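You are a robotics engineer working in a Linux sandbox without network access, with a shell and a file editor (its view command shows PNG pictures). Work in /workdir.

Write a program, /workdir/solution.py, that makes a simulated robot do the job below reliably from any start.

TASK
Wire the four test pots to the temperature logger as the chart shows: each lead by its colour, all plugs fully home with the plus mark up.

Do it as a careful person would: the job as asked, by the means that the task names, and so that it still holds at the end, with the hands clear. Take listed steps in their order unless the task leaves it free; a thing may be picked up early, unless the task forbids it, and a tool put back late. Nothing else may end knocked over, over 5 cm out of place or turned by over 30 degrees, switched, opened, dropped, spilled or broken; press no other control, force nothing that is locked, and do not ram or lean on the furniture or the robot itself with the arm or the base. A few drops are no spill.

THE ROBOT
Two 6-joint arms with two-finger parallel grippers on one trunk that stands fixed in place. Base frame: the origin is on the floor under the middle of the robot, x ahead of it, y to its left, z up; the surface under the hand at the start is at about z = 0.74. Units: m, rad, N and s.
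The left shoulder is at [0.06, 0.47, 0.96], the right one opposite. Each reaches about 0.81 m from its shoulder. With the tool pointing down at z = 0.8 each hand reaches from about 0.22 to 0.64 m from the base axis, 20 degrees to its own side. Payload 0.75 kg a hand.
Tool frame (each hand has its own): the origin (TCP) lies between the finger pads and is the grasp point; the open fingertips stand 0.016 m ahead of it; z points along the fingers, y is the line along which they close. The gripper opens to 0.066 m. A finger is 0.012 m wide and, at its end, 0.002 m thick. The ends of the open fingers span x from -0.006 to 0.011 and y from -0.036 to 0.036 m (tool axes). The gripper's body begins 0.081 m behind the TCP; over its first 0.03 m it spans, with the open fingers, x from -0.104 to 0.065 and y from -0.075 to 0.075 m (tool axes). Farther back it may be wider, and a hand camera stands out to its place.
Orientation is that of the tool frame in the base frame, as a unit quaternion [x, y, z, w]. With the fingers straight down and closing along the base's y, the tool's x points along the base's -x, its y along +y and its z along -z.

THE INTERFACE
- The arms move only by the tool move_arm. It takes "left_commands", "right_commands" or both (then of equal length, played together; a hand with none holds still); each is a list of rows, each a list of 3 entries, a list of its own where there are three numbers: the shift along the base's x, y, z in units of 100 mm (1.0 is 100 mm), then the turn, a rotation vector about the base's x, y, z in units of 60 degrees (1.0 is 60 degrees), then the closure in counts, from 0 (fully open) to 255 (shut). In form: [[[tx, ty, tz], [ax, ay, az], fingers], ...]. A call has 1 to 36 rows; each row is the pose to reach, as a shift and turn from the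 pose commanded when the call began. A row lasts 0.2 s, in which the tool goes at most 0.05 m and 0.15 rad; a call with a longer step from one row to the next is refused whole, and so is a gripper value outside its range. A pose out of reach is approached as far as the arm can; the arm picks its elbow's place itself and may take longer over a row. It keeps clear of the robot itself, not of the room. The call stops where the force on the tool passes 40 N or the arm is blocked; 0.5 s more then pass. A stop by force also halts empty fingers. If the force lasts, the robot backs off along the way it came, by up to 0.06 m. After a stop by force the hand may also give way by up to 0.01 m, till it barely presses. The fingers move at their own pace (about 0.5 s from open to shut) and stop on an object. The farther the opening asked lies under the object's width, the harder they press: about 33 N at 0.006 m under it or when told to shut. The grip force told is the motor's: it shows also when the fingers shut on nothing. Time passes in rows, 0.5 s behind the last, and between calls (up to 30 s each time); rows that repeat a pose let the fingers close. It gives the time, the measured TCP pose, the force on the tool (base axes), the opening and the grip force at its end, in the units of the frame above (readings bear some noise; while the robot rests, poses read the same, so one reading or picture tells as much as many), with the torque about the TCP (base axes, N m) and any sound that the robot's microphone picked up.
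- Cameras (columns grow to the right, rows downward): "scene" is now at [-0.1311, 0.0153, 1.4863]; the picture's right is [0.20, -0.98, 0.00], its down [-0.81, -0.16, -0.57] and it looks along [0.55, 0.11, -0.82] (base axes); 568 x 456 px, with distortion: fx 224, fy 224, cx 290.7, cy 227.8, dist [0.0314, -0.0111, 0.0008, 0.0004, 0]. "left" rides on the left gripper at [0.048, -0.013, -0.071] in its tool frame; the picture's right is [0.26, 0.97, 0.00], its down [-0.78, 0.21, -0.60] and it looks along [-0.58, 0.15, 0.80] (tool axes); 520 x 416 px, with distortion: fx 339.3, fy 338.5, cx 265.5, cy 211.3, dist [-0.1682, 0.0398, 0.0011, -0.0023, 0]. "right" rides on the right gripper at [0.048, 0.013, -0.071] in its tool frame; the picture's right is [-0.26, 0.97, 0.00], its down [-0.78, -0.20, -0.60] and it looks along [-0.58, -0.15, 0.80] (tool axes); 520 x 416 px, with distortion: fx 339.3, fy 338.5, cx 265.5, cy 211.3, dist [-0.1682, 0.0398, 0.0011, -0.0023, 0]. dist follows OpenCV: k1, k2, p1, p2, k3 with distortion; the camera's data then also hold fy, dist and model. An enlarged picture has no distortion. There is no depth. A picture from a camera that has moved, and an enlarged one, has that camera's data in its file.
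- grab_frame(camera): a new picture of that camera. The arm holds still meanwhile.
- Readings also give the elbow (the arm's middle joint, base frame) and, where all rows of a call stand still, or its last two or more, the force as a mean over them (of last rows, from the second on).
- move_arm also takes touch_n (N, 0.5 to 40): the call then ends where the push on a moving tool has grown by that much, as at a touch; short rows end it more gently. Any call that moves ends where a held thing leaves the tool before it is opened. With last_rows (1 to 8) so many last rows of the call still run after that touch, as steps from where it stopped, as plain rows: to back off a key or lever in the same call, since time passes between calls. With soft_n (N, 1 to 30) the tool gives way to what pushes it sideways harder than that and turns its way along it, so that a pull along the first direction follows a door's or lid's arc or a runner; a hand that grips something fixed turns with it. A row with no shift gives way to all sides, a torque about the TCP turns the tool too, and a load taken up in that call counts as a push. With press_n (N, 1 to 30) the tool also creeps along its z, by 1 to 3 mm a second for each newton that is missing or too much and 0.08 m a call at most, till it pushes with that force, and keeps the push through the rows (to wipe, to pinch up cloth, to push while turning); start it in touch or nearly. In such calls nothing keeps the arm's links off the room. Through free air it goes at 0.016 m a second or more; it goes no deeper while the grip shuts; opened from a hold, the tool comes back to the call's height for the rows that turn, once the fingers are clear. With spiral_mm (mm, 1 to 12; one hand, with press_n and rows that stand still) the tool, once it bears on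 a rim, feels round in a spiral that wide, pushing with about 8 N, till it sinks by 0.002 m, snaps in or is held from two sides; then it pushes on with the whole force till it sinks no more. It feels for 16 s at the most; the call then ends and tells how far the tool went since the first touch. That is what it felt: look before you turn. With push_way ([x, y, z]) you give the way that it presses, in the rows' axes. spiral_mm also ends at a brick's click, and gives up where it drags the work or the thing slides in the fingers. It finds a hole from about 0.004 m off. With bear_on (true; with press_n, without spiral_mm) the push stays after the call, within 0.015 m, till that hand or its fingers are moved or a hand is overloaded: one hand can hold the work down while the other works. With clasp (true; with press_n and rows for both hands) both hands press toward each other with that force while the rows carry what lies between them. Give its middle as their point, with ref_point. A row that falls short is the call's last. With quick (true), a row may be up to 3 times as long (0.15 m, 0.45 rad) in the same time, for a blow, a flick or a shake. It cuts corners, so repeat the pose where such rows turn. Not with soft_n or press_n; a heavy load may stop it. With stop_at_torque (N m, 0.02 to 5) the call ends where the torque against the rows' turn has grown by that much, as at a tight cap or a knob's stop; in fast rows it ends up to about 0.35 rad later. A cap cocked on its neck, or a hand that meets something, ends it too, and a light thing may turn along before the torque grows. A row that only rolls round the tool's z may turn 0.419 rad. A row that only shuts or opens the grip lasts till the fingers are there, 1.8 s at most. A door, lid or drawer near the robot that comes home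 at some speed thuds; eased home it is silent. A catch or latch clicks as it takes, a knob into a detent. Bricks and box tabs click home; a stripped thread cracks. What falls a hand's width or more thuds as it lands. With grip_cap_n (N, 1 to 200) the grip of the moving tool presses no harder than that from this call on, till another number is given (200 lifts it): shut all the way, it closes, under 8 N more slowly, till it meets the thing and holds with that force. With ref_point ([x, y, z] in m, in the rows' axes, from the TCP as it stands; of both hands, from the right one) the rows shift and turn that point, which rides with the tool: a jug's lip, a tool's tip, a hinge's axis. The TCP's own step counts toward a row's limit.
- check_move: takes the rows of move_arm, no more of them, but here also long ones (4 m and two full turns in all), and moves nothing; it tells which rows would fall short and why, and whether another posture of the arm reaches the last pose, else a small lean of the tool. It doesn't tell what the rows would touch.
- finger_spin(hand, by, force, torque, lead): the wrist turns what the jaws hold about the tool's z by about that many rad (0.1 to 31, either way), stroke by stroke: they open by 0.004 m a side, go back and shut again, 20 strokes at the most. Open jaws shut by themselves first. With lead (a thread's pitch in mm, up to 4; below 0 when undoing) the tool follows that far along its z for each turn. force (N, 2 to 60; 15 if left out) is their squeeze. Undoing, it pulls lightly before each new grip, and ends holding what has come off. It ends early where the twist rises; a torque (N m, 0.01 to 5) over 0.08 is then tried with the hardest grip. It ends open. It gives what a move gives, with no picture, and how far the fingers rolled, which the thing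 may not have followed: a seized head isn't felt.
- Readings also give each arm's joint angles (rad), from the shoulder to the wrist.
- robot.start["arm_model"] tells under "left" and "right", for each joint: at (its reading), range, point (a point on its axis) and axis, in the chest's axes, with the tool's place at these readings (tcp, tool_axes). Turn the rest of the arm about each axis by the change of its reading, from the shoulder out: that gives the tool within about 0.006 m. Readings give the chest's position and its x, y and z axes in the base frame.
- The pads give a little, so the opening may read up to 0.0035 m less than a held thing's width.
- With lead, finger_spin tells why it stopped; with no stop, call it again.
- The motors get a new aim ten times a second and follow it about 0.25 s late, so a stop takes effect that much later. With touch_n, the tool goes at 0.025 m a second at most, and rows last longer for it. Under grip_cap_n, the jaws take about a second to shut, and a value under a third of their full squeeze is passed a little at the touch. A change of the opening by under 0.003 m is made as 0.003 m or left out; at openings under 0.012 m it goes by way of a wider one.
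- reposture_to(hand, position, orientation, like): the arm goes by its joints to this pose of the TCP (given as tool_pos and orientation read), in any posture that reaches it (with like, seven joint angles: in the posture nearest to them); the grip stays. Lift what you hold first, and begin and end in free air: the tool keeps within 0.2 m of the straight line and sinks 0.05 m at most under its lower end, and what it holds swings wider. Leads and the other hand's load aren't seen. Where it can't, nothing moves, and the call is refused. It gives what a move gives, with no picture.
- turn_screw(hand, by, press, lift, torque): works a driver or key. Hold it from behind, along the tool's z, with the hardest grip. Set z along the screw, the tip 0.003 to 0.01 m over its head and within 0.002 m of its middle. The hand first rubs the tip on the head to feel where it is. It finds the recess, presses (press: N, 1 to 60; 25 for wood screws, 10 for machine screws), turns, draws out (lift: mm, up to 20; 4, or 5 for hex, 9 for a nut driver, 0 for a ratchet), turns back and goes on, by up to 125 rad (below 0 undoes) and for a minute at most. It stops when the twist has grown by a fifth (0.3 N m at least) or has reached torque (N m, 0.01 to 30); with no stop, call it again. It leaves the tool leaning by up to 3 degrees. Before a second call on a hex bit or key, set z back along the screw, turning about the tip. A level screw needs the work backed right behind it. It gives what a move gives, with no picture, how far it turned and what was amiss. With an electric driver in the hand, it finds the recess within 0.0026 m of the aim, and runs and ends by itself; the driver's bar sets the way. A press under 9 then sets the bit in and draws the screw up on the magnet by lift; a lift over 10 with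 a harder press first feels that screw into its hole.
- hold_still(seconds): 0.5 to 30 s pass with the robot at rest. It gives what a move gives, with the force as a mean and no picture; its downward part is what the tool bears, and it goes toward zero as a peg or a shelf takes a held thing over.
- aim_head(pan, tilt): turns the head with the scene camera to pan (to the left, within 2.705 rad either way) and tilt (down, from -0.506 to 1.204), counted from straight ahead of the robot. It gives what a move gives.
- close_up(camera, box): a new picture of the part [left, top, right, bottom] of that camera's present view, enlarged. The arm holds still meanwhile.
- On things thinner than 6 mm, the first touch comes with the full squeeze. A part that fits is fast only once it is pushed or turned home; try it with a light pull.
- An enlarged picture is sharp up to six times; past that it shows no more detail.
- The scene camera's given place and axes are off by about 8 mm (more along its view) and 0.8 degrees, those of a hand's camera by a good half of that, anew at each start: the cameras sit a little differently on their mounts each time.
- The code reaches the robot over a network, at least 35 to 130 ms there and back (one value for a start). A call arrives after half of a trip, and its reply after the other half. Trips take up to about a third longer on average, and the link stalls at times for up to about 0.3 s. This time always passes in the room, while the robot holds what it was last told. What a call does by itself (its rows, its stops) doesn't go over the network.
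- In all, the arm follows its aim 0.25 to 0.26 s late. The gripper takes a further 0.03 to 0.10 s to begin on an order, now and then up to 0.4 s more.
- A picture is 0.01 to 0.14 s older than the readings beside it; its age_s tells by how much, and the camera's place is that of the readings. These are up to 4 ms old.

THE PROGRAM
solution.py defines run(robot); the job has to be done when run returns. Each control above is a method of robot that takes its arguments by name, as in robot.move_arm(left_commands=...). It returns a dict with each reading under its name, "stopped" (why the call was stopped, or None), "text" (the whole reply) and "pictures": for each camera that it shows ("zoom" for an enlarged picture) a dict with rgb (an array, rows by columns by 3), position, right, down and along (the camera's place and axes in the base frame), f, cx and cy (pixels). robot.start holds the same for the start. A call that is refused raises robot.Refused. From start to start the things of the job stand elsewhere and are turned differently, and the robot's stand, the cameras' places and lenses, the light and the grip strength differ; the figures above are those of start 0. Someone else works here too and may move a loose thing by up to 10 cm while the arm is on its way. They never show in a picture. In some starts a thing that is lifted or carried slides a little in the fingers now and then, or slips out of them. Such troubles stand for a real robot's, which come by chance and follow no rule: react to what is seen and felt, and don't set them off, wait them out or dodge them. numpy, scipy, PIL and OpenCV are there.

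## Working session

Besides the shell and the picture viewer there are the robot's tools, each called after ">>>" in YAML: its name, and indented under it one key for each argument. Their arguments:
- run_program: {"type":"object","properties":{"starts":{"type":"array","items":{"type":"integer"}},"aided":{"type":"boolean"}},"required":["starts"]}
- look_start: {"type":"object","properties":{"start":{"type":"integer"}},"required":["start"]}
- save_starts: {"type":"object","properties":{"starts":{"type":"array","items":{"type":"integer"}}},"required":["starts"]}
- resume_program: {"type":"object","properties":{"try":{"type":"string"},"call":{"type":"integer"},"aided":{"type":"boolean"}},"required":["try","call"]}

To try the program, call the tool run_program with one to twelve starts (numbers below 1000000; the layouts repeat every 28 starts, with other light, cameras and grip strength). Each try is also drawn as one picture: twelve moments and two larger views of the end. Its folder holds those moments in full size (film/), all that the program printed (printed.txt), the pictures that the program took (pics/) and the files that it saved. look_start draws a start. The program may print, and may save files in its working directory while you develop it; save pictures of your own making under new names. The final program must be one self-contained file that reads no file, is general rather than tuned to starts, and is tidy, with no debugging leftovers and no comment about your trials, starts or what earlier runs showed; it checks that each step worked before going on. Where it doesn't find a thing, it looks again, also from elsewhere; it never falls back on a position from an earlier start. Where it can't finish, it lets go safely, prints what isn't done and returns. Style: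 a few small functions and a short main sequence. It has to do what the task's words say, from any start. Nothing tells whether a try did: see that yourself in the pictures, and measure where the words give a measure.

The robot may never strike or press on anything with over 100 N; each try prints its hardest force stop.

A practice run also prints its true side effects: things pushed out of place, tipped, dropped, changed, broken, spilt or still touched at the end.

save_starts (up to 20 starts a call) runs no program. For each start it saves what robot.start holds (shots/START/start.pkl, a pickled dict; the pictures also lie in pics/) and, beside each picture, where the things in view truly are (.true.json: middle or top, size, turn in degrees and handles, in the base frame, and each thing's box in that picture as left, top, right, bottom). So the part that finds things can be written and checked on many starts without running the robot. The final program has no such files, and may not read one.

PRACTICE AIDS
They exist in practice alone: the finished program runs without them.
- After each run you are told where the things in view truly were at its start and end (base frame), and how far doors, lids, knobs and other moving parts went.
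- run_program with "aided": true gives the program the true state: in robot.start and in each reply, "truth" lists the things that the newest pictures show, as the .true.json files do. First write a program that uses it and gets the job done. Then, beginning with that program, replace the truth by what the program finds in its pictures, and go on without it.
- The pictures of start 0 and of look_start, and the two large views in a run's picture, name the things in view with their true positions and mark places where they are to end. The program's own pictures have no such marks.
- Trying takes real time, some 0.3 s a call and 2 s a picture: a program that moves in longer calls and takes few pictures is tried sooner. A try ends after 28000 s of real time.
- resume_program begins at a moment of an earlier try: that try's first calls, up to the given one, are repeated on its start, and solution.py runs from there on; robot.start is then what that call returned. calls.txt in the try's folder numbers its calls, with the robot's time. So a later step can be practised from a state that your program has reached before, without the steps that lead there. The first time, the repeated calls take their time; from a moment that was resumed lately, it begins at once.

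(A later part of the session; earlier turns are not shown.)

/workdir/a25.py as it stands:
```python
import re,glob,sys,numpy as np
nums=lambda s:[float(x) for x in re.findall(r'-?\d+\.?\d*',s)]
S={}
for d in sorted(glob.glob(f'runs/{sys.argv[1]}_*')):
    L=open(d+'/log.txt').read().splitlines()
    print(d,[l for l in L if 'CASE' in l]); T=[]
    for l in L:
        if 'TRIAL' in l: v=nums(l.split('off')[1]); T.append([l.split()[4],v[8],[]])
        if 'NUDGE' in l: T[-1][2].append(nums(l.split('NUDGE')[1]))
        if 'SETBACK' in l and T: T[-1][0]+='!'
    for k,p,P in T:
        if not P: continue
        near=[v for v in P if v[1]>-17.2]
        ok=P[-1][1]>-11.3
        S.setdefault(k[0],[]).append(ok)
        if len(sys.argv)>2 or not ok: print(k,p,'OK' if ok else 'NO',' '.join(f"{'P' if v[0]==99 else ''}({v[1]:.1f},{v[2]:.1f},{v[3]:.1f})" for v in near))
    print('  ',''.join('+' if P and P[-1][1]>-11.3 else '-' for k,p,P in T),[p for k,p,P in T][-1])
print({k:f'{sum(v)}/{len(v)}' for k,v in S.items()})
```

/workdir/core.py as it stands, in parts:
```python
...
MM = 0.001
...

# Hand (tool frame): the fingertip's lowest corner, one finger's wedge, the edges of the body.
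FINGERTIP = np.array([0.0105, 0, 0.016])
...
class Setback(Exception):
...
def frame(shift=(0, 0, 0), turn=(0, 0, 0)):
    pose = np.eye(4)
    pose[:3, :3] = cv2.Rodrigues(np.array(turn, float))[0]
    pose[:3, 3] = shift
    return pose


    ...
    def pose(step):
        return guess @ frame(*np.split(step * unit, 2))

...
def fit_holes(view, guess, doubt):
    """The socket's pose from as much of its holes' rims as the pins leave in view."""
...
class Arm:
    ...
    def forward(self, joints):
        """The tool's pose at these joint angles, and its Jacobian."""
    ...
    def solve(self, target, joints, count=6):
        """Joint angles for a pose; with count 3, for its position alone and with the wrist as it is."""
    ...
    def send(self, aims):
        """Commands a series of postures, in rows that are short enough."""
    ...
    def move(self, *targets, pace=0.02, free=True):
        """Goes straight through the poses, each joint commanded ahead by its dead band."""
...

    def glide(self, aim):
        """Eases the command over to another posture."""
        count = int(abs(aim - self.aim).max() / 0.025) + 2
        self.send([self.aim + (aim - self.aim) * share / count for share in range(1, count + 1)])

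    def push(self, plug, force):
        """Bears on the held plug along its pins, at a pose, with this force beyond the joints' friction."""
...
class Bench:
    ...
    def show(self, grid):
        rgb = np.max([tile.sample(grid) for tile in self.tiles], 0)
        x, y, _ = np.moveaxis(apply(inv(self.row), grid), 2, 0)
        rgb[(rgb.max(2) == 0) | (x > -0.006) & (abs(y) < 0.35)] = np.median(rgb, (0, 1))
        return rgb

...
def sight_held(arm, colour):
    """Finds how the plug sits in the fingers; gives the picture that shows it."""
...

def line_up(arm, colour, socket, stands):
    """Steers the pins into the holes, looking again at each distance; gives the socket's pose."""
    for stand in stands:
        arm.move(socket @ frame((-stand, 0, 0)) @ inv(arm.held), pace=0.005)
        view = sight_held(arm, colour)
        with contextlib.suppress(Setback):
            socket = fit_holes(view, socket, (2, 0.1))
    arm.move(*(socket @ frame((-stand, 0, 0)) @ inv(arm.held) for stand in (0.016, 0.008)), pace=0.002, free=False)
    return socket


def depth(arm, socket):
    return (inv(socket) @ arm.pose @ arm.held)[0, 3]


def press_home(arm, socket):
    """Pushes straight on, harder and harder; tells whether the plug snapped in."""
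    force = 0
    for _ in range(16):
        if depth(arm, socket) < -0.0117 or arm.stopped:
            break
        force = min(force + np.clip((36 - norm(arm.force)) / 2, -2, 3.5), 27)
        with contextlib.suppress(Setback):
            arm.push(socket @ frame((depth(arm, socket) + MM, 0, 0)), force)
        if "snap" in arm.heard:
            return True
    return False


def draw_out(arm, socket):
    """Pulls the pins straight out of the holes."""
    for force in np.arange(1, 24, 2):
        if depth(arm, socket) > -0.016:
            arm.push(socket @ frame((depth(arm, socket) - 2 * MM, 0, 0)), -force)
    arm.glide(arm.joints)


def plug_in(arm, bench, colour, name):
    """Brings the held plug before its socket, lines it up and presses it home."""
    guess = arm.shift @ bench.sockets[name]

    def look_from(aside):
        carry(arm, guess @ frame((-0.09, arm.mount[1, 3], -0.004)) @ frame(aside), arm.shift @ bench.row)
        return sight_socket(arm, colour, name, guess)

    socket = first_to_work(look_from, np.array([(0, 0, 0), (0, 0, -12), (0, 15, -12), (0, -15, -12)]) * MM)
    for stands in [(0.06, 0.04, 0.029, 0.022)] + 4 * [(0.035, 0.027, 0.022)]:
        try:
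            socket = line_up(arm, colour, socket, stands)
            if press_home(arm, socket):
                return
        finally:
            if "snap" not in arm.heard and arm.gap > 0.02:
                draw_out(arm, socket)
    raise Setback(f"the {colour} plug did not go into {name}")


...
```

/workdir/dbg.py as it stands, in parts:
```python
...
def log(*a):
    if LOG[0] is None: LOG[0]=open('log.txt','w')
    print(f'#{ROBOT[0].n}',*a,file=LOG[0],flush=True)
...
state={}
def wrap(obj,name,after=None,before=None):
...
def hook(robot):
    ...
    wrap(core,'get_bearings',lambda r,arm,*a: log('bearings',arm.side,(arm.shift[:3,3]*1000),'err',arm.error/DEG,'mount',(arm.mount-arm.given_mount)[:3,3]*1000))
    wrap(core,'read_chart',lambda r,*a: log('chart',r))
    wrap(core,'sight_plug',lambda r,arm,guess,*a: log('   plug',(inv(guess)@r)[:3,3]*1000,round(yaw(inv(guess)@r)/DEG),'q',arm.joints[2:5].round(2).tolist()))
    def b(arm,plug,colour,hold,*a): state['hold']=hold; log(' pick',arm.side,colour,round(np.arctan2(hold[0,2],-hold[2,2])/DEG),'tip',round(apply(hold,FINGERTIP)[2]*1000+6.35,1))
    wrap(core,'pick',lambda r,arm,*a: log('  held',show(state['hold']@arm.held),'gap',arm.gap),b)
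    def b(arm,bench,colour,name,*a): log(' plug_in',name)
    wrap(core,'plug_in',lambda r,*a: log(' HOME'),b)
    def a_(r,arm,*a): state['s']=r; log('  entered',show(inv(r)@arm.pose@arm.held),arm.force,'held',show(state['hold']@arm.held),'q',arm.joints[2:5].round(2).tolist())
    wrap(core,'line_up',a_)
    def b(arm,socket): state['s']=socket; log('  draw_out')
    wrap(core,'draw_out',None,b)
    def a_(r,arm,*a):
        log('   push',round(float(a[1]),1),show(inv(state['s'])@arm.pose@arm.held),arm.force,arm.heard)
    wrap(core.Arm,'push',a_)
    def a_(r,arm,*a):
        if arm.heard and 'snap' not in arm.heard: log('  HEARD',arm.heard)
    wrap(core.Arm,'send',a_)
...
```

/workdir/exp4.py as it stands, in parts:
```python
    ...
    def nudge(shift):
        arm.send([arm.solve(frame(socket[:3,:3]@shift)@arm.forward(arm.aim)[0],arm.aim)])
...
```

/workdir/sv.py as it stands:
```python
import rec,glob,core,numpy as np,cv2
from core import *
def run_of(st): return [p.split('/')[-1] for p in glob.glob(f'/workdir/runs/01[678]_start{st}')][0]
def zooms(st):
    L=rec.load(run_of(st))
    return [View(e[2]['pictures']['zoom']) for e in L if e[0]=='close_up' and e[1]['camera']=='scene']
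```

```bash
cd /workdir && python3 a25.py 025 v | grep -v " NO " | sed -n 14,200p | cut -c1-190
```

```text
runs/025_start134 ['#20 CASE CH 1 left']
E 0.7 OK (-16.4,0.5,-0.3) (-14.5,-0.3,0.2) (-13.6,0.2,-0.2) (-13.0,-0.4,-0.2) (-11.4,-0.3,0.6) P(-7.0,0.2,0.7)
G 0.4 OK (-17.1,0.7,-0.0) (-16.3,0.0,-0.3) (-14.2,-0.2,0.3) (-13.8,-0.5,0.5) (-13.3,-0.5,0.8) (-12.2,-0.6,1.0) (-11.4,-0.6,1.0) P(-8.9,-0.5,0.8)
E 0.3 OK (-14.8,-0.9,0.8) (-14.0,0.1,0.6) (-13.7,0.0,0.8) (-12.7,-0.5,0.8) (-11.5,-0.8,0.8) P(-8.3,-0.3,0.7)
E -0.8 OK (-16.7,-0.0,0.3) (-15.3,-0.1,0.4) (-13.9,-0.7,0.4) (-13.6,-1.1,0.8) (-13.3,-0.8,0.8) (-12.5,-0.7,0.9) (-11.3,-0.9,0.7) P(-8.9,-0.2,0.8)
F -5.2 OK (-16.3,-0.3,0.4) (-14.8,-0.4,-0.1) (-14.4,-0.6,0.6) (-13.9,-0.8,1.1) (-13.6,-1.0,0.9) (-12.5,-0.7,0.9) (-11.4,-0.7,0.9) P(-8.8,-0.1,1.0)
   +-++--+---+- -5.2
runs/025_start162 ['#20 CASE CH 4 right']
G -1.1 OK (-16.3,0.5,-0.1) (-15.9,-0.0,-0.6) (-13.8,0.8,-0.4) (-12.5,0.3,-0.5) (-12.0,0.2,-0.6) (-11.9,0.4,-0.3) (-11.9,0.4,-0.3) (-9.9,0.2,-0.4) P(-5.6,-0.1,-0.3)
E -1.2 OK (-16.8,-0.1,-0.6) (-14.6,0.0,-0.2) (-13.6,-0.3,-0.3) (-12.5,-0.5,-0.5) (-11.7,0.4,-0.1) (-11.6,0.4,-0.2) (-10.6,0.5,-0.1) P(-5.8,0.3,-0.1)
F -1.3 OK (-15.6,0.1,-0.3) (-14.0,0.0,-0.2) (-12.2,0.8,-0.0) (-11.9,0.4,-0.7) (-11.5,0.2,-0.5) P(-7.9,0.1,-0.3)
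G -1.3 OK (-15.6,0.5,-0.2) (-15.2,-0.0,-0.1) (-13.5,-0.4,0.1) (-12.2,0.4,0.2) (-11.3,0.1,-0.3) P(-7.1,0.0,-0.3)
E -1.3 OK (-16.2,-0.7,-1.4) (-14.1,0.6,0.6) (-12.6,0.5,-0.2) (-12.4,0.5,-0.1) (-12.3,0.6,-0.1) (-11.2,0.4,-0.2) P(-6.4,0.4,0.0)
F -3.7 OK (-16.9,-0.7,-0.0) (-15.0,0.4,0.3) (-13.2,-0.0,0.5) (-12.9,-0.4,-0.1) (-11.5,-0.3,-0.3) (-10.7,0.1,-0.6) P(-7.6,0.2,-0.6)
G -3.7 OK (-16.5,0.2,-0.5) (-15.9,-0.2,-0.4) (-13.9,0.3,-0.0) (-12.2,0.1,-0.5) (-11.7,-0.2,-0.4) (-10.7,0.3,-0.5) P(-7.8,-0.2,-0.4)
E -3.7 OK (-16.8,0.3,0.3) (-15.2,0.3,-0.2) (-13.4,-0.3,-0.3) (-12.0,-0.1,-0.2) (-11.1,0.5,-0.5) P(-8.7,0.1,-0.4)
F -3.7 OK (-16.2,-0.4,-0.1) (-14.4,-0.5,0.1) (-12.9,0.3,0.3) (-12.4,0.0,-0.2) (-12.0,0.1,-0.3) (-10.6,0.3,-0.2) P(-7.6,0.2,-0.3)
G -3.8 OK (-16.5,1.0,-1.0) (-14.4,0.8,-0.5) (-12.6,0.5,-0.2) (-11.7,0.3,0.0) (-11.4,0.4,-0.4) P(-6.4,-0.1,-0.4)
E -3.9 OK (-16.1,0.4,0.5) (-14.3,-0.0,0.2) (-12.5,0.3,-0.1) (-12.2,0.4,-0.2) (-11.7,0.6,-0.2) (-10.8,0.6,-0.2) P(-7.4,0.3,-0.9)
F -4.9 OK (-15.7,-0.3,0.2) (-14.8,-0.9,0.4) (-13.1,-0.1,0.2) (-11.6,0.6,-0.2) (-11.4,0.6,-0.2) P(-6.6,0.4,-0.3)
   ++++++++++++ -4.9
runs/025_start190 ['#20 CASE pot 2 left']
G -0.8 OK (-16.8,-0.5,0.1) (-14.5,0.2,-0.8) (-14.3,0.2,-0.7) (-13.6,-0.4,0.3) (-12.4,-0.3,1.1) (-11.5,-0.0,0.7) (-10.2,-0.3,0.9) P(-7.5,-0.3,0.8)
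E -7.5 OK (-17.0,-0.7,0.2) (-15.6,-0.0,0.8) (-14.3,-0.0,0.3) (-14.1,-0.1,0.3) (-12.2,-0.7,1.1) (-11.1,-0.7,0.9) P(-8.5,-0.5,0.9)
G -8.4 OK (-16.8,0.3,-0.2) (-15.2,0.7,-0.2) (-14.2,-0.1,-0.0) (-13.8,-0.6,0.3) (-13.7,-0.6,0.4) (-13.6,-0.6,0.2) (-10.0,-0.6,0.4) P(-8.3,-0.0,0.4)
   +---+-+---- -14.6
runs/025_start22 ['#20 CASE CH 2 left']
F -0.4 OK (-16.7,0.0,-0.1) (-15.4,0.3,0.8) (-14.1,0.4,0.3) (-12.6,-0.5,-0.0) (-11.4,-0.0,-0.5) P(-9.0,0.3,-0.3)
G -0.4 OK (-15.2,0.1,0.2) (-14.1,0.5,-0.2) (-12.5,0.0,-0.2) (-11.3,-0.2,-0.5) P(-8.2,0.6,-0.6)
E -0.4 OK (-16.6,-0.4,0.7) (-15.2,-0.4,0.1) (-13.7,0.9,0.2) (-12.5,-0.6,0.7) (-11.2,0.4,-0.4) P(-8.9,0.4,-0.4)
F -0.4 OK (-15.5,-0.9,-0.4) (-14.0,-0.6,0.1) (-13.0,-0.2,-0.4) (-11.7,-0.4,0.1) (-10.7,0.7,-0.1) P(-8.3,0.7,-0.3)
G -0.4 OK (-16.0,0.7,-0.0) (-14.5,-0.1,-0.3) (-12.7,0.0,0.0) (-11.9,-0.4,0.1) (-10.8,-0.1,-0.3) P(-5.3,0.5,-0.6)
E -1.1 OK (-16.9,-0.5,0.3) (-14.4,0.2,0.2) (-13.3,-1.0,-0.1) (-11.7,-0.0,-0.1) (-11.1,0.1,-0.1) P(-7.0,0.5,-0.3)
F -0.9 OK (-15.8,-0.1,-0.5) (-14.5,-0.1,-0.0) (-12.3,-0.8,0.5) (-11.4,0.4,-0.1) P(-8.4,0.7,-0.2)
G -0.9 OK (-16.4,0.5,0.0) (-14.9,0.7,0.4) (-13.5,-0.9,0.3) (-11.8,-0.2,-0.0) (-10.8,-0.0,-0.4) P(-9.9,0.7,-0.5)
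E -0.9 OK (-17.1,-0.3,-0.5) (-15.7,0.3,-0.0) (-14.4,0.8,-0.4) (-12.6,-0.9,0.7) (-11.4,0.6,-0.1) P(-8.2,0.5,-0.6)
F -0.9 OK (-16.0,0.2,0.2) (-13.5,-1.0,0.3) (-12.3,-0.4,0.4) (-11.2,-0.3,-0.5) P(-8.0,0.4,-0.5)
G -0.9 OK (-16.9,-0.2,-0.0) (-15.5,0.2,-0.1) (-13.9,-1.1,0.7) (-12.4,-0.8,0.1) (-12.3,-0.8,-0.7) (-12.3,-0.8,-0.6) (-12.2,-0.8,-0.7) (-12.2,-0.8,-0.6) (-12.1,-0.7,-0.6) (-12.1,-0.8,-0.6) P(-
E -1.9 OK (-17.0,-0.5,-0.1) (-15.7,-0.4,-0.3) (-14.1,-0.3,0.4) (-12.0,0.8,0.0) (-10.7,0.0,-0.1) P(-8.8,-0.2,-0.2)
   ++++++++++++ -1.9
runs/025_start50 ['#20 CASE pot 1 left']
F 0.9 OK (-16.0,-0.2,0.4) (-14.6,0.2,-0.2) (-13.7,0.0,0.4) (-12.3,-0.2,0.0) (-11.0,-0.2,-0.1) P(-7.1,-0.0,0.0)
G 0.8 OK (-15.8,0.2,-0.2) (-14.5,0.1,0.5) (-13.6,0.2,-0.1) (-12.6,0.0,0.0) (-11.6,-0.0,0.1) (-10.8,-0.0,0.1) P(-7.5,-0.3,-0.0)
E 0.8 OK (-16.7,-0.3,-0.4) (-15.3,-0.8,0.3) (-14.4,-0.6,0.1) (-12.8,-0.6,0.5) (-12.4,-0.5,0.3) (-11.1,-0.4,0.2) P(-8.5,0.1,0.4)
F 0.8 OK (-16.7,-0.2,0.6) (-15.1,-0.1,0.1) (-14.1,0.1,-0.4) (-13.1,-0.3,-0.2) (-12.3,-0.3,-0.1) (-11.1,-0.3,-0.2) P(-8.7,-0.6,0.1)
G 0.7 OK (-16.1,0.2,0.6) (-15.0,0.4,0.4) (-14.0,0.2,-0.3) (-13.0,-0.3,-0.0) (-12.4,-0.5,-0.1) (-11.2,-0.4,-0.1) P(-8.7,-0.2,0.0)
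E 0.7 OK (-16.6,0.3,-0.2) (-15.5,0.2,0.4) (-13.8,-0.5,-0.2) (-13.7,-0.6,-0.0) (-13.4,-0.3,0.0) (-11.2,-0.5,0.1) P(-8.5,-0.2,0.5)
F 0.7 OK (-16.9,-0.0,0.5) (-15.4,-0.6,0.0) (-14.0,-0.3,0.0) (-13.1,-0.5,0.2) (-12.2,-0.3,-0.0) (-10.9,-0.5,0.0) P(-8.5,-0.5,0.2)
G 0.6 OK (-17.1,0.4,-0.4) (-15.8,-0.1,0.5) (-14.6,0.3,-0.2) (-13.5,0.1,0.1) (-12.1,-0.4,0.2) (-11.3,-0.4,0.2) P(-7.7,-0.1,0.2)
E 0.6 OK (-15.9,-0.0,0.5) (-14.7,0.2,0.5) (-13.9,0.2,-0.3) (-13.7,0.3,-0.3) (-11.2,-0.4,0.3) P(-8.8,-0.1,0.3)
F 0.6 OK (-16.3,-1.1,0.0) (-15.4,0.2,-0.4) (-14.4,0.4,0.3) (-13.7,-0.1,-0.0) (-12.2,-0.6,-0.2) (-11.4,-0.2,-0.3) P(-8.2,-0.4,-0.1)
G 0.6 OK (-16.1,0.1,-0.2) (-14.8,0.2,-0.3) (-14.4,0.1,-0.4) (-12.4,0.0,0.3) (-12.1,-0.2,0.3) (-10.8,-0.3,0.3) P(-8.0,-0.1,0.2)
E 0.5 OK (-17.1,0.0,0.4) (-15.7,-0.4,0.3) (-14.5,-0.2,-0.3) (-13.0,-0.3,0.2) (-12.0,-0.4,0.1) (-11.4,-0.7,0.1) P(-7.7,-0.2,0.1)
   ++++++++++++ 0.5
runs/025_start78 ['#20 CASE CH 3 left']
E -1.4 OK (-15.9,-0.3,0.1) (-14.5,-0.0,0.1) (-13.0,-0.7,0.3) (-13.1,-0.8,0.3) (-13.0,-0.8,0.3) (-12.9,-0.8,0.1) (-13.0,-0.8,0.1) (-12.9,-0.7,-0.2) (-12.8,-0.7,-0.3) P(-6.9,0.7,0.1)
F -2.1 OK (-16.2,-0.3,0.1) (-14.9,0.1,-0.4) (-13.5,0.2,-0.1) (-13.2,-0.2,-0.1) (-13.2,-0.2,-0.1) (-13.2,-0.2,-0.1) (-13.2,-0.1,-0.3) (-13.1,-0.1,-0.3) (-13.1,-0.1,-0.4) P(-7.6,0.7,0.2)
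E -3.2 OK (-16.2,-0.8,-0.4) (-14.7,-0.3,-0.0) (-13.7,0.4,-0.0) (-12.5,0.0,0.0) (-12.2,-0.1,0.4) (-11.9,-0.2,0.4) (-11.9,-0.3,0.3) (-11.8,-0.3,0.3) (-8.0,0.2,0.5) P(-8.0,0.2,0.5)
F -3.4 OK (-15.6,0.4,-1.3) (-14.5,0.3,-0.5) (-13.3,-0.6,0.3) (-13.2,-0.6,0.3) (-13.2,-0.6,0.2) (-13.1,-0.6,0.1) (-13.1,-0.6,0.2) (-13.0,-0.5,0.2) (-13.2,-0.8,0.2) P(-9.4,1.0,-0.8)
E -5.9 OK (-15.4,-0.0,0.3) (-13.8,0.2,0.1) (-13.3,0.1,0.0) (-13.4,-0.1,0.0) (-13.0,-0.3,0.4) (-11.0,-0.1,0.6) P(-7.8,0.5,0.5)
F -5.8 OK (-15.7,-0.4,-0.1) (-14.8,-0.4,-0.8) (-14.7,-0.6,-0.7) (-13.7,-0.2,0.2) (-12.9,-0.3,0.4) (-12.5,-0.2,0.4) (-11.7,-0.1,0.8) (-11.4,-0.1,0.7) P(-8.6,0.4,0.6)
G -7.7 OK (-15.7,0.2,-0.7) (-13.9,0.3,-0.3) (-12.9,-0.2,0.6) (-12.8,-0.3,0.6) (-12.7,-0.3,0.5) (-10.8,-0.1,0.5) P(-8.6,0.2,0.8)
   ++-++-++---+ -7.7
{'E': '23/28', 'F': '20/27', 'G': '19/28'}
```

```bash
cd /workdir && cp core.py core_e.py && python3 - <<'E'
s=open('core.py').read()
a=s.index("def line_up(arm"); b=s.index("def draw_out(arm")
s=s[:a]+'''def line_up(arm, colour, socket, stands):
    """Brings the pins before the holes, looking again at each distance; gives the socket's pose."""
    for stand in stands:
        arm.move(socket @ frame((-stand, 0, 0)) @ inv(arm.held), pace=0.005)
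        view = sight_held(arm, colour)
        with contextlib.suppress(Setback):
            socket = fit_holes(view, socket, (2, 0.1))
    return socket


def depth(arm, socket):
    return (inv(socket) @ arm.pose @ arm.held)[0, 3]


def feed_in(arm, socket):
    """Feeds the pins into the holes in small steps, each of which steers against the error that the last one left."""
    stalls = 0
    for _ in range(16):
        x, y, z = (inv(socket) @ arm.pose @ arm.held)[:3, 3]
        if x > -0.0115 or stalls > 2:
            break
        arm.nudge(socket[:3, :3] @ (1.5 * MM, -0.6 * y, -0.6 * z))
        stalls += x > -0.0155 and depth(arm, socket) < x + 0.6 * MM


def press_home(arm, socket):
    """Pushes straight on, harder and harder; tells whether the plug snapped in."""
    force = 0
    for _ in range(16):
        if depth(arm, socket) < (-0.0135 if force < 9 else -0.0117) or arm.stopped:
            break
        force = min(force + np.clip((36 - norm(arm.force)) / 2, -2, 3.5), 27)
        with contextlib.suppress(Setback):
            arm.push(socket @ frame((depth(arm, socket) + MM, 0, 0)), force)
        if "snap" in arm.heard:
            return True
    return False


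'''+s[b:]
old=s[s.index("    for stands in [(0.06, 0.04"):s.index("            if press_home(arm, socket):")]
s=s.replace(old,'''    for attempt, (y, z) in enumerate(AIMS):
        try:
            socket = line_up(arm, colour, socket, (0.042, 0.03, 0.023) if attempt else (0.06, 0.04, 0.029, 0.022))
            feed_in(arm, socket @ frame((0, y, z)))
''')
s=s.replace('''    def glide(self, aim):''','''    def nudge(self, shift):
        self.send([self.solve(frame(shift) @ self.forward(self.aim)[0], self.aim)])

    def glide(self, aim):''')
s=s.replace('''# Hand (tool frame)''','''# Where the pins are aimed in one attempt after the other, as (y, z) from where the holes are seen.
AIMS = np.array([(0, 0.2), (0, 0.9), (0, -0.6), (0.8, 0.4), (-0.8, 0.4), (0, 1.4)]) * MM

# Hand (tool frame)''')
open('core.py','w').write(s)
s=open('dbg.py').read()
s=s.replace("""    def a_(r,arm,*a): state['s']=r; log('  entered',show(inv(r)@arm.pose@arm.held)""","""    def a_(_,arm,r): state['s']=r; log('  entered',show(inv(r)@arm.pose@arm.held)""").replace("wrap(core,'line_up',a_)","wrap(core,'feed_in',a_)")
open('dbg.py','w').write(s)
E
cat t19.py; cat t20.py; cat t12.py; ls runs | tail -70 | tr '\n' ' '
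```

```text
import sys,cv2,numpy as np
from sv import *
sts=list(map(int,sys.argv[1:])); ims=[]
for st in sts:
    Z=zooms(st)
    if st==sts[0]: print([(round(z.focal[0]/224,1),z.pose[:3,2].round(2)) for z in Z])
    g=table_grid((0.15,0.5),(-0.42,0.52),1.2*MM); g[...,2]=0.743
    best=np.zeros(g.shape[:2]+(3,),np.uint8); f=np.zeros(g.shape[:2])
    for z in Z:
        s=z.sample(g); ok=ndimage.binary_erosion(s.max(2)>0,iterations=2)&(z.focal[0]>f)
        best[ok]=s[ok]; f[ok]=z.focal[0]
    im=best[::-1,::-1,::-1].copy(); cv2.putText(im,str(st),(5,25),0,0.8,(0,0,255),2); ims.append(im)
if len(ims)%2: ims.append(ims[0]*0)
cv2.imwrite('/tmp/m.png',np.vstack([np.hstack(ims[i:i+2]) for i in range(0,len(ims),2)]))
# dump sight_plug inputs and surveys from recorded runs (old core)
import sys,pickle,importlib,numpy as np,rec,io,contextlib
core=importlib.import_module(sys.argv[1])
for run in sys.argv[2:]:
    out=[];sv=[]
    z0=core.Arm.zoom; s0=core.sight_plug; v0=core.Bench.survey
    last=[None]
    def zoom(arm,*a): last[0]=z0(arm,*a); return last[0]
    def sight(arm,guess,colour):
        r=None
        try: r=s0(arm,guess,colour); return r
        finally: out.append((R.n,dict(last[0].__dict__),guess,colour,r))
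    def survey(b,g): v0(b,g); sv.append((R.n,b.row,[dict(t.__dict__) for t in b.tiles]))
    core.Arm.zoom=zoom; core.sight_plug=sight; core.Bench.survey=survey
    R=rec.Replay(run)
    try:
        with contextlib.redirect_stdout(io.StringIO()): core.run(R)
    except SystemExit as e: print(e)
    core.Arm.zoom=z0; core.sight_plug=s0; core.Bench.survey=v0
    pickle.dump((out,sv),open(f'runs/{run}/dump.pkl','wb')); print(run,len(out),len(sv),flush=True)
# planner on an ideal model of all layouts
import core,rec,json,numpy as np,sys,time,pickle
from core import *
from sv import run_of
class Fake(Bench):
    def __init__(s,x,c,plugs):
        s.row=frame((x,c,0.78)); s.sockets={n:s.row@frame((0,y,0)) for n,y in ROW.items()}; s.plugs=plugs; s.seated=set()
        s.grid=table_grid((0.18,x+0.06),(-0.6,0.7),GRID)
        s.chart = {"yellow": ("pot 1", "CH 3"), "green": ("pot 2", "CH 1"), "orange": ("pot 3", "CH 4"), "purple": ("pot 4", "CH 2")}
    def holds(s,n,c,d): return n in s.seated
    def loose(s,c,k): return sorted(s.plugs[c],key=lambda p:-p[1,3])
    def survey(s,g): pass
    def draw(s,leads):
        s.room={}
        for l in leads:
            m=np.zeros(s.grid.shape[:2],np.uint8)
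            f=lambda p:((np.array(p)-s.grid[0,0,:2])/GRID)[...,::-1].astype(np.int32)
            cv2.polylines(m,[f(course(l.ends))],False,1,2)
            for e in l.ends: cv2.line(m,f(apply(e,(-0.01,0,0))[:2]),f(apply(e,(-0.024,0,0))[:2]),1,12)
            s.room[l.colour]=ndimage.distance_transform_edt(m==0,GRID)
def setup(st):
    R=type('R',(),{})(); R.start=pickle.load(open(f'shots/{st}/start.pkl','rb'))
    arms=[Arm(R,s) for s in ('left','right')]
    T=json.load(open(f'shots/{st}/pics/000_scene.true.json'))['things']
    plugs={c:[frame(t['centre'],(0,0,(t['yaw']+90)*DEG))@frame(-MIDDLE) for t in T if t['name']==c+' plug'] for c in COLOURS}
    b=Fake(0.46 if st==24 else 0.529,{0:.08,17:.08,24:.12,25:-.01}.get(st,.03),plugs)
    return b,Planner(arms,b)
if __name__=='__main__':
  for st in map(int,sys.argv[1:]):
    t0=time.time(); b,p=setup(st); o=[]
    for k in range(26):
        p.survey(); b.draw(p.leads); m=p.next_move()
        if m is None: break
        l,e,spot=m
        w=p.ways(l,e,l.goals[e] if spot is None else spot); cost=w.min()
        b.plugs[l.colour]=[q for q in b.plugs[l.colour] if q is not l.ends[e]]+([] if spot is None else [spot])
        if spot is None: b.seated.add(l.names[e]); l.home.add(e)
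        o.append(f"{l.colour[0]}{'LR'[e]}>"+(l.names[e].replace(' ','') if spot is None else f'{spot[0,3]*100:.0f},{spot[1,3]*100:.0f}')+(f'({cost:.0f})' if cost>6 else ''))
    print(st,len(o),len(b.seated),' '.join(o),f'{time.time()-t0:.0f}s',flush=True)
013_start4 014_start3 014_start4 015_start3 016_start0 016_start1 016_start10 016_start11 016_start2 016_start3 016_start4 016_start5 016_start6 016_start7 016_start8 016_start9 017_start12 017_start13 017_start14 017_start15 017_start16 017_start17 017_start18 017_start19 017_start20 017_start21 017_start22 017_start23 018_start24 018_start25 018_start26 018_start27 019_start40 019_start50 020_start30 020_start31 020_start32 020_start35 020_start46 020_start54 021_start106 021_start134 021_start162 021_start190 021_start218 021_start246 021_start274 021_start78 022_start106 022_start134 022_start162 022_start190 022_start218 022_start22 022_start50 022_start78 023_start106 023_start134 023_start162 023_start22 023_start50 023_start78 024_start50 025_start106 025_start134 025_start162 025_start190 025_start22 025_start50 025_start78 
```

```bash
cd /workdir && python3 t19.py 0 1 2 3 4 5 6 7 && cp /tmp/m.png v/m0.png && python3 t19.py 8 9 10 11 12 13 14 15 && cp /tmp/m.png v/m1.png; python3 t19.py 16 17 18 19 20 21 23 24 25 26 27 && cp /tmp/m.png v/m2.png; cat sv.py
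```

```text
[(np.float64(6.0), array([ 0.73,  0.04, -0.68])), (np.float64(4.5), array([ 0.73,  0.04, -0.68])), (np.float64(4.5), array([ 0.73,  0.04, -0.68])), (np.float64(4.5), array([ 0.73,  0.04, -0.68])), (np.float64(3.2), array([ 0.73,  0.04, -0.68])), (np.float64(5.0), array([ 0.73,  0.04, -0.68])), (np.float64(5.0), array([ 0.73,  0.04, -0.68]))]
[(np.float64(6.1), array([ 0.73,  0.04, -0.68])), (np.float64(4.6), array([ 0.73,  0.04, -0.68])), (np.float64(4.5), array([ 0.73,  0.04, -0.68])), (np.float64(4.5), array([ 0.73,  0.04, -0.68])), (np.float64(3.2), array([ 0.73,  0.04, -0.68])), (np.float64(5.0), array([ 0.73,  0.04, -0.68])), (np.float64(5.1), array([ 0.73,  0.04, -0.68]))]
[(np.float64(6.6), array([ 0.73,  0.04, -0.68])), (np.float64(5.0), array([ 0.73,  0.04, -0.68])), (np.float64(5.0), array([ 0.73,  0.04, -0.68])), (np.float64(5.0), array([ 0.73,  0.04, -0.68])), (np.float64(3.5), array([ 0.73,  0.04, -0.68])), (np.float64(5.5), array([ 0.73,  0.04, -0.68])), (np.float64(5.5), array([ 0.73,  0.04, -0.68]))]
import rec,glob,core,numpy as np,cv2
from core import *
def run_of(st): return [p.split('/')[-1] for p in glob.glob(f'/workdir/runs/01[678]_start{st}')][0]
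def zooms(st):
    L=rec.load(run_of(st))
    return [View(e[2]['pictures']['zoom']) for e in L if e[0]=='close_up' and e[1]['camera']=='scene']
```

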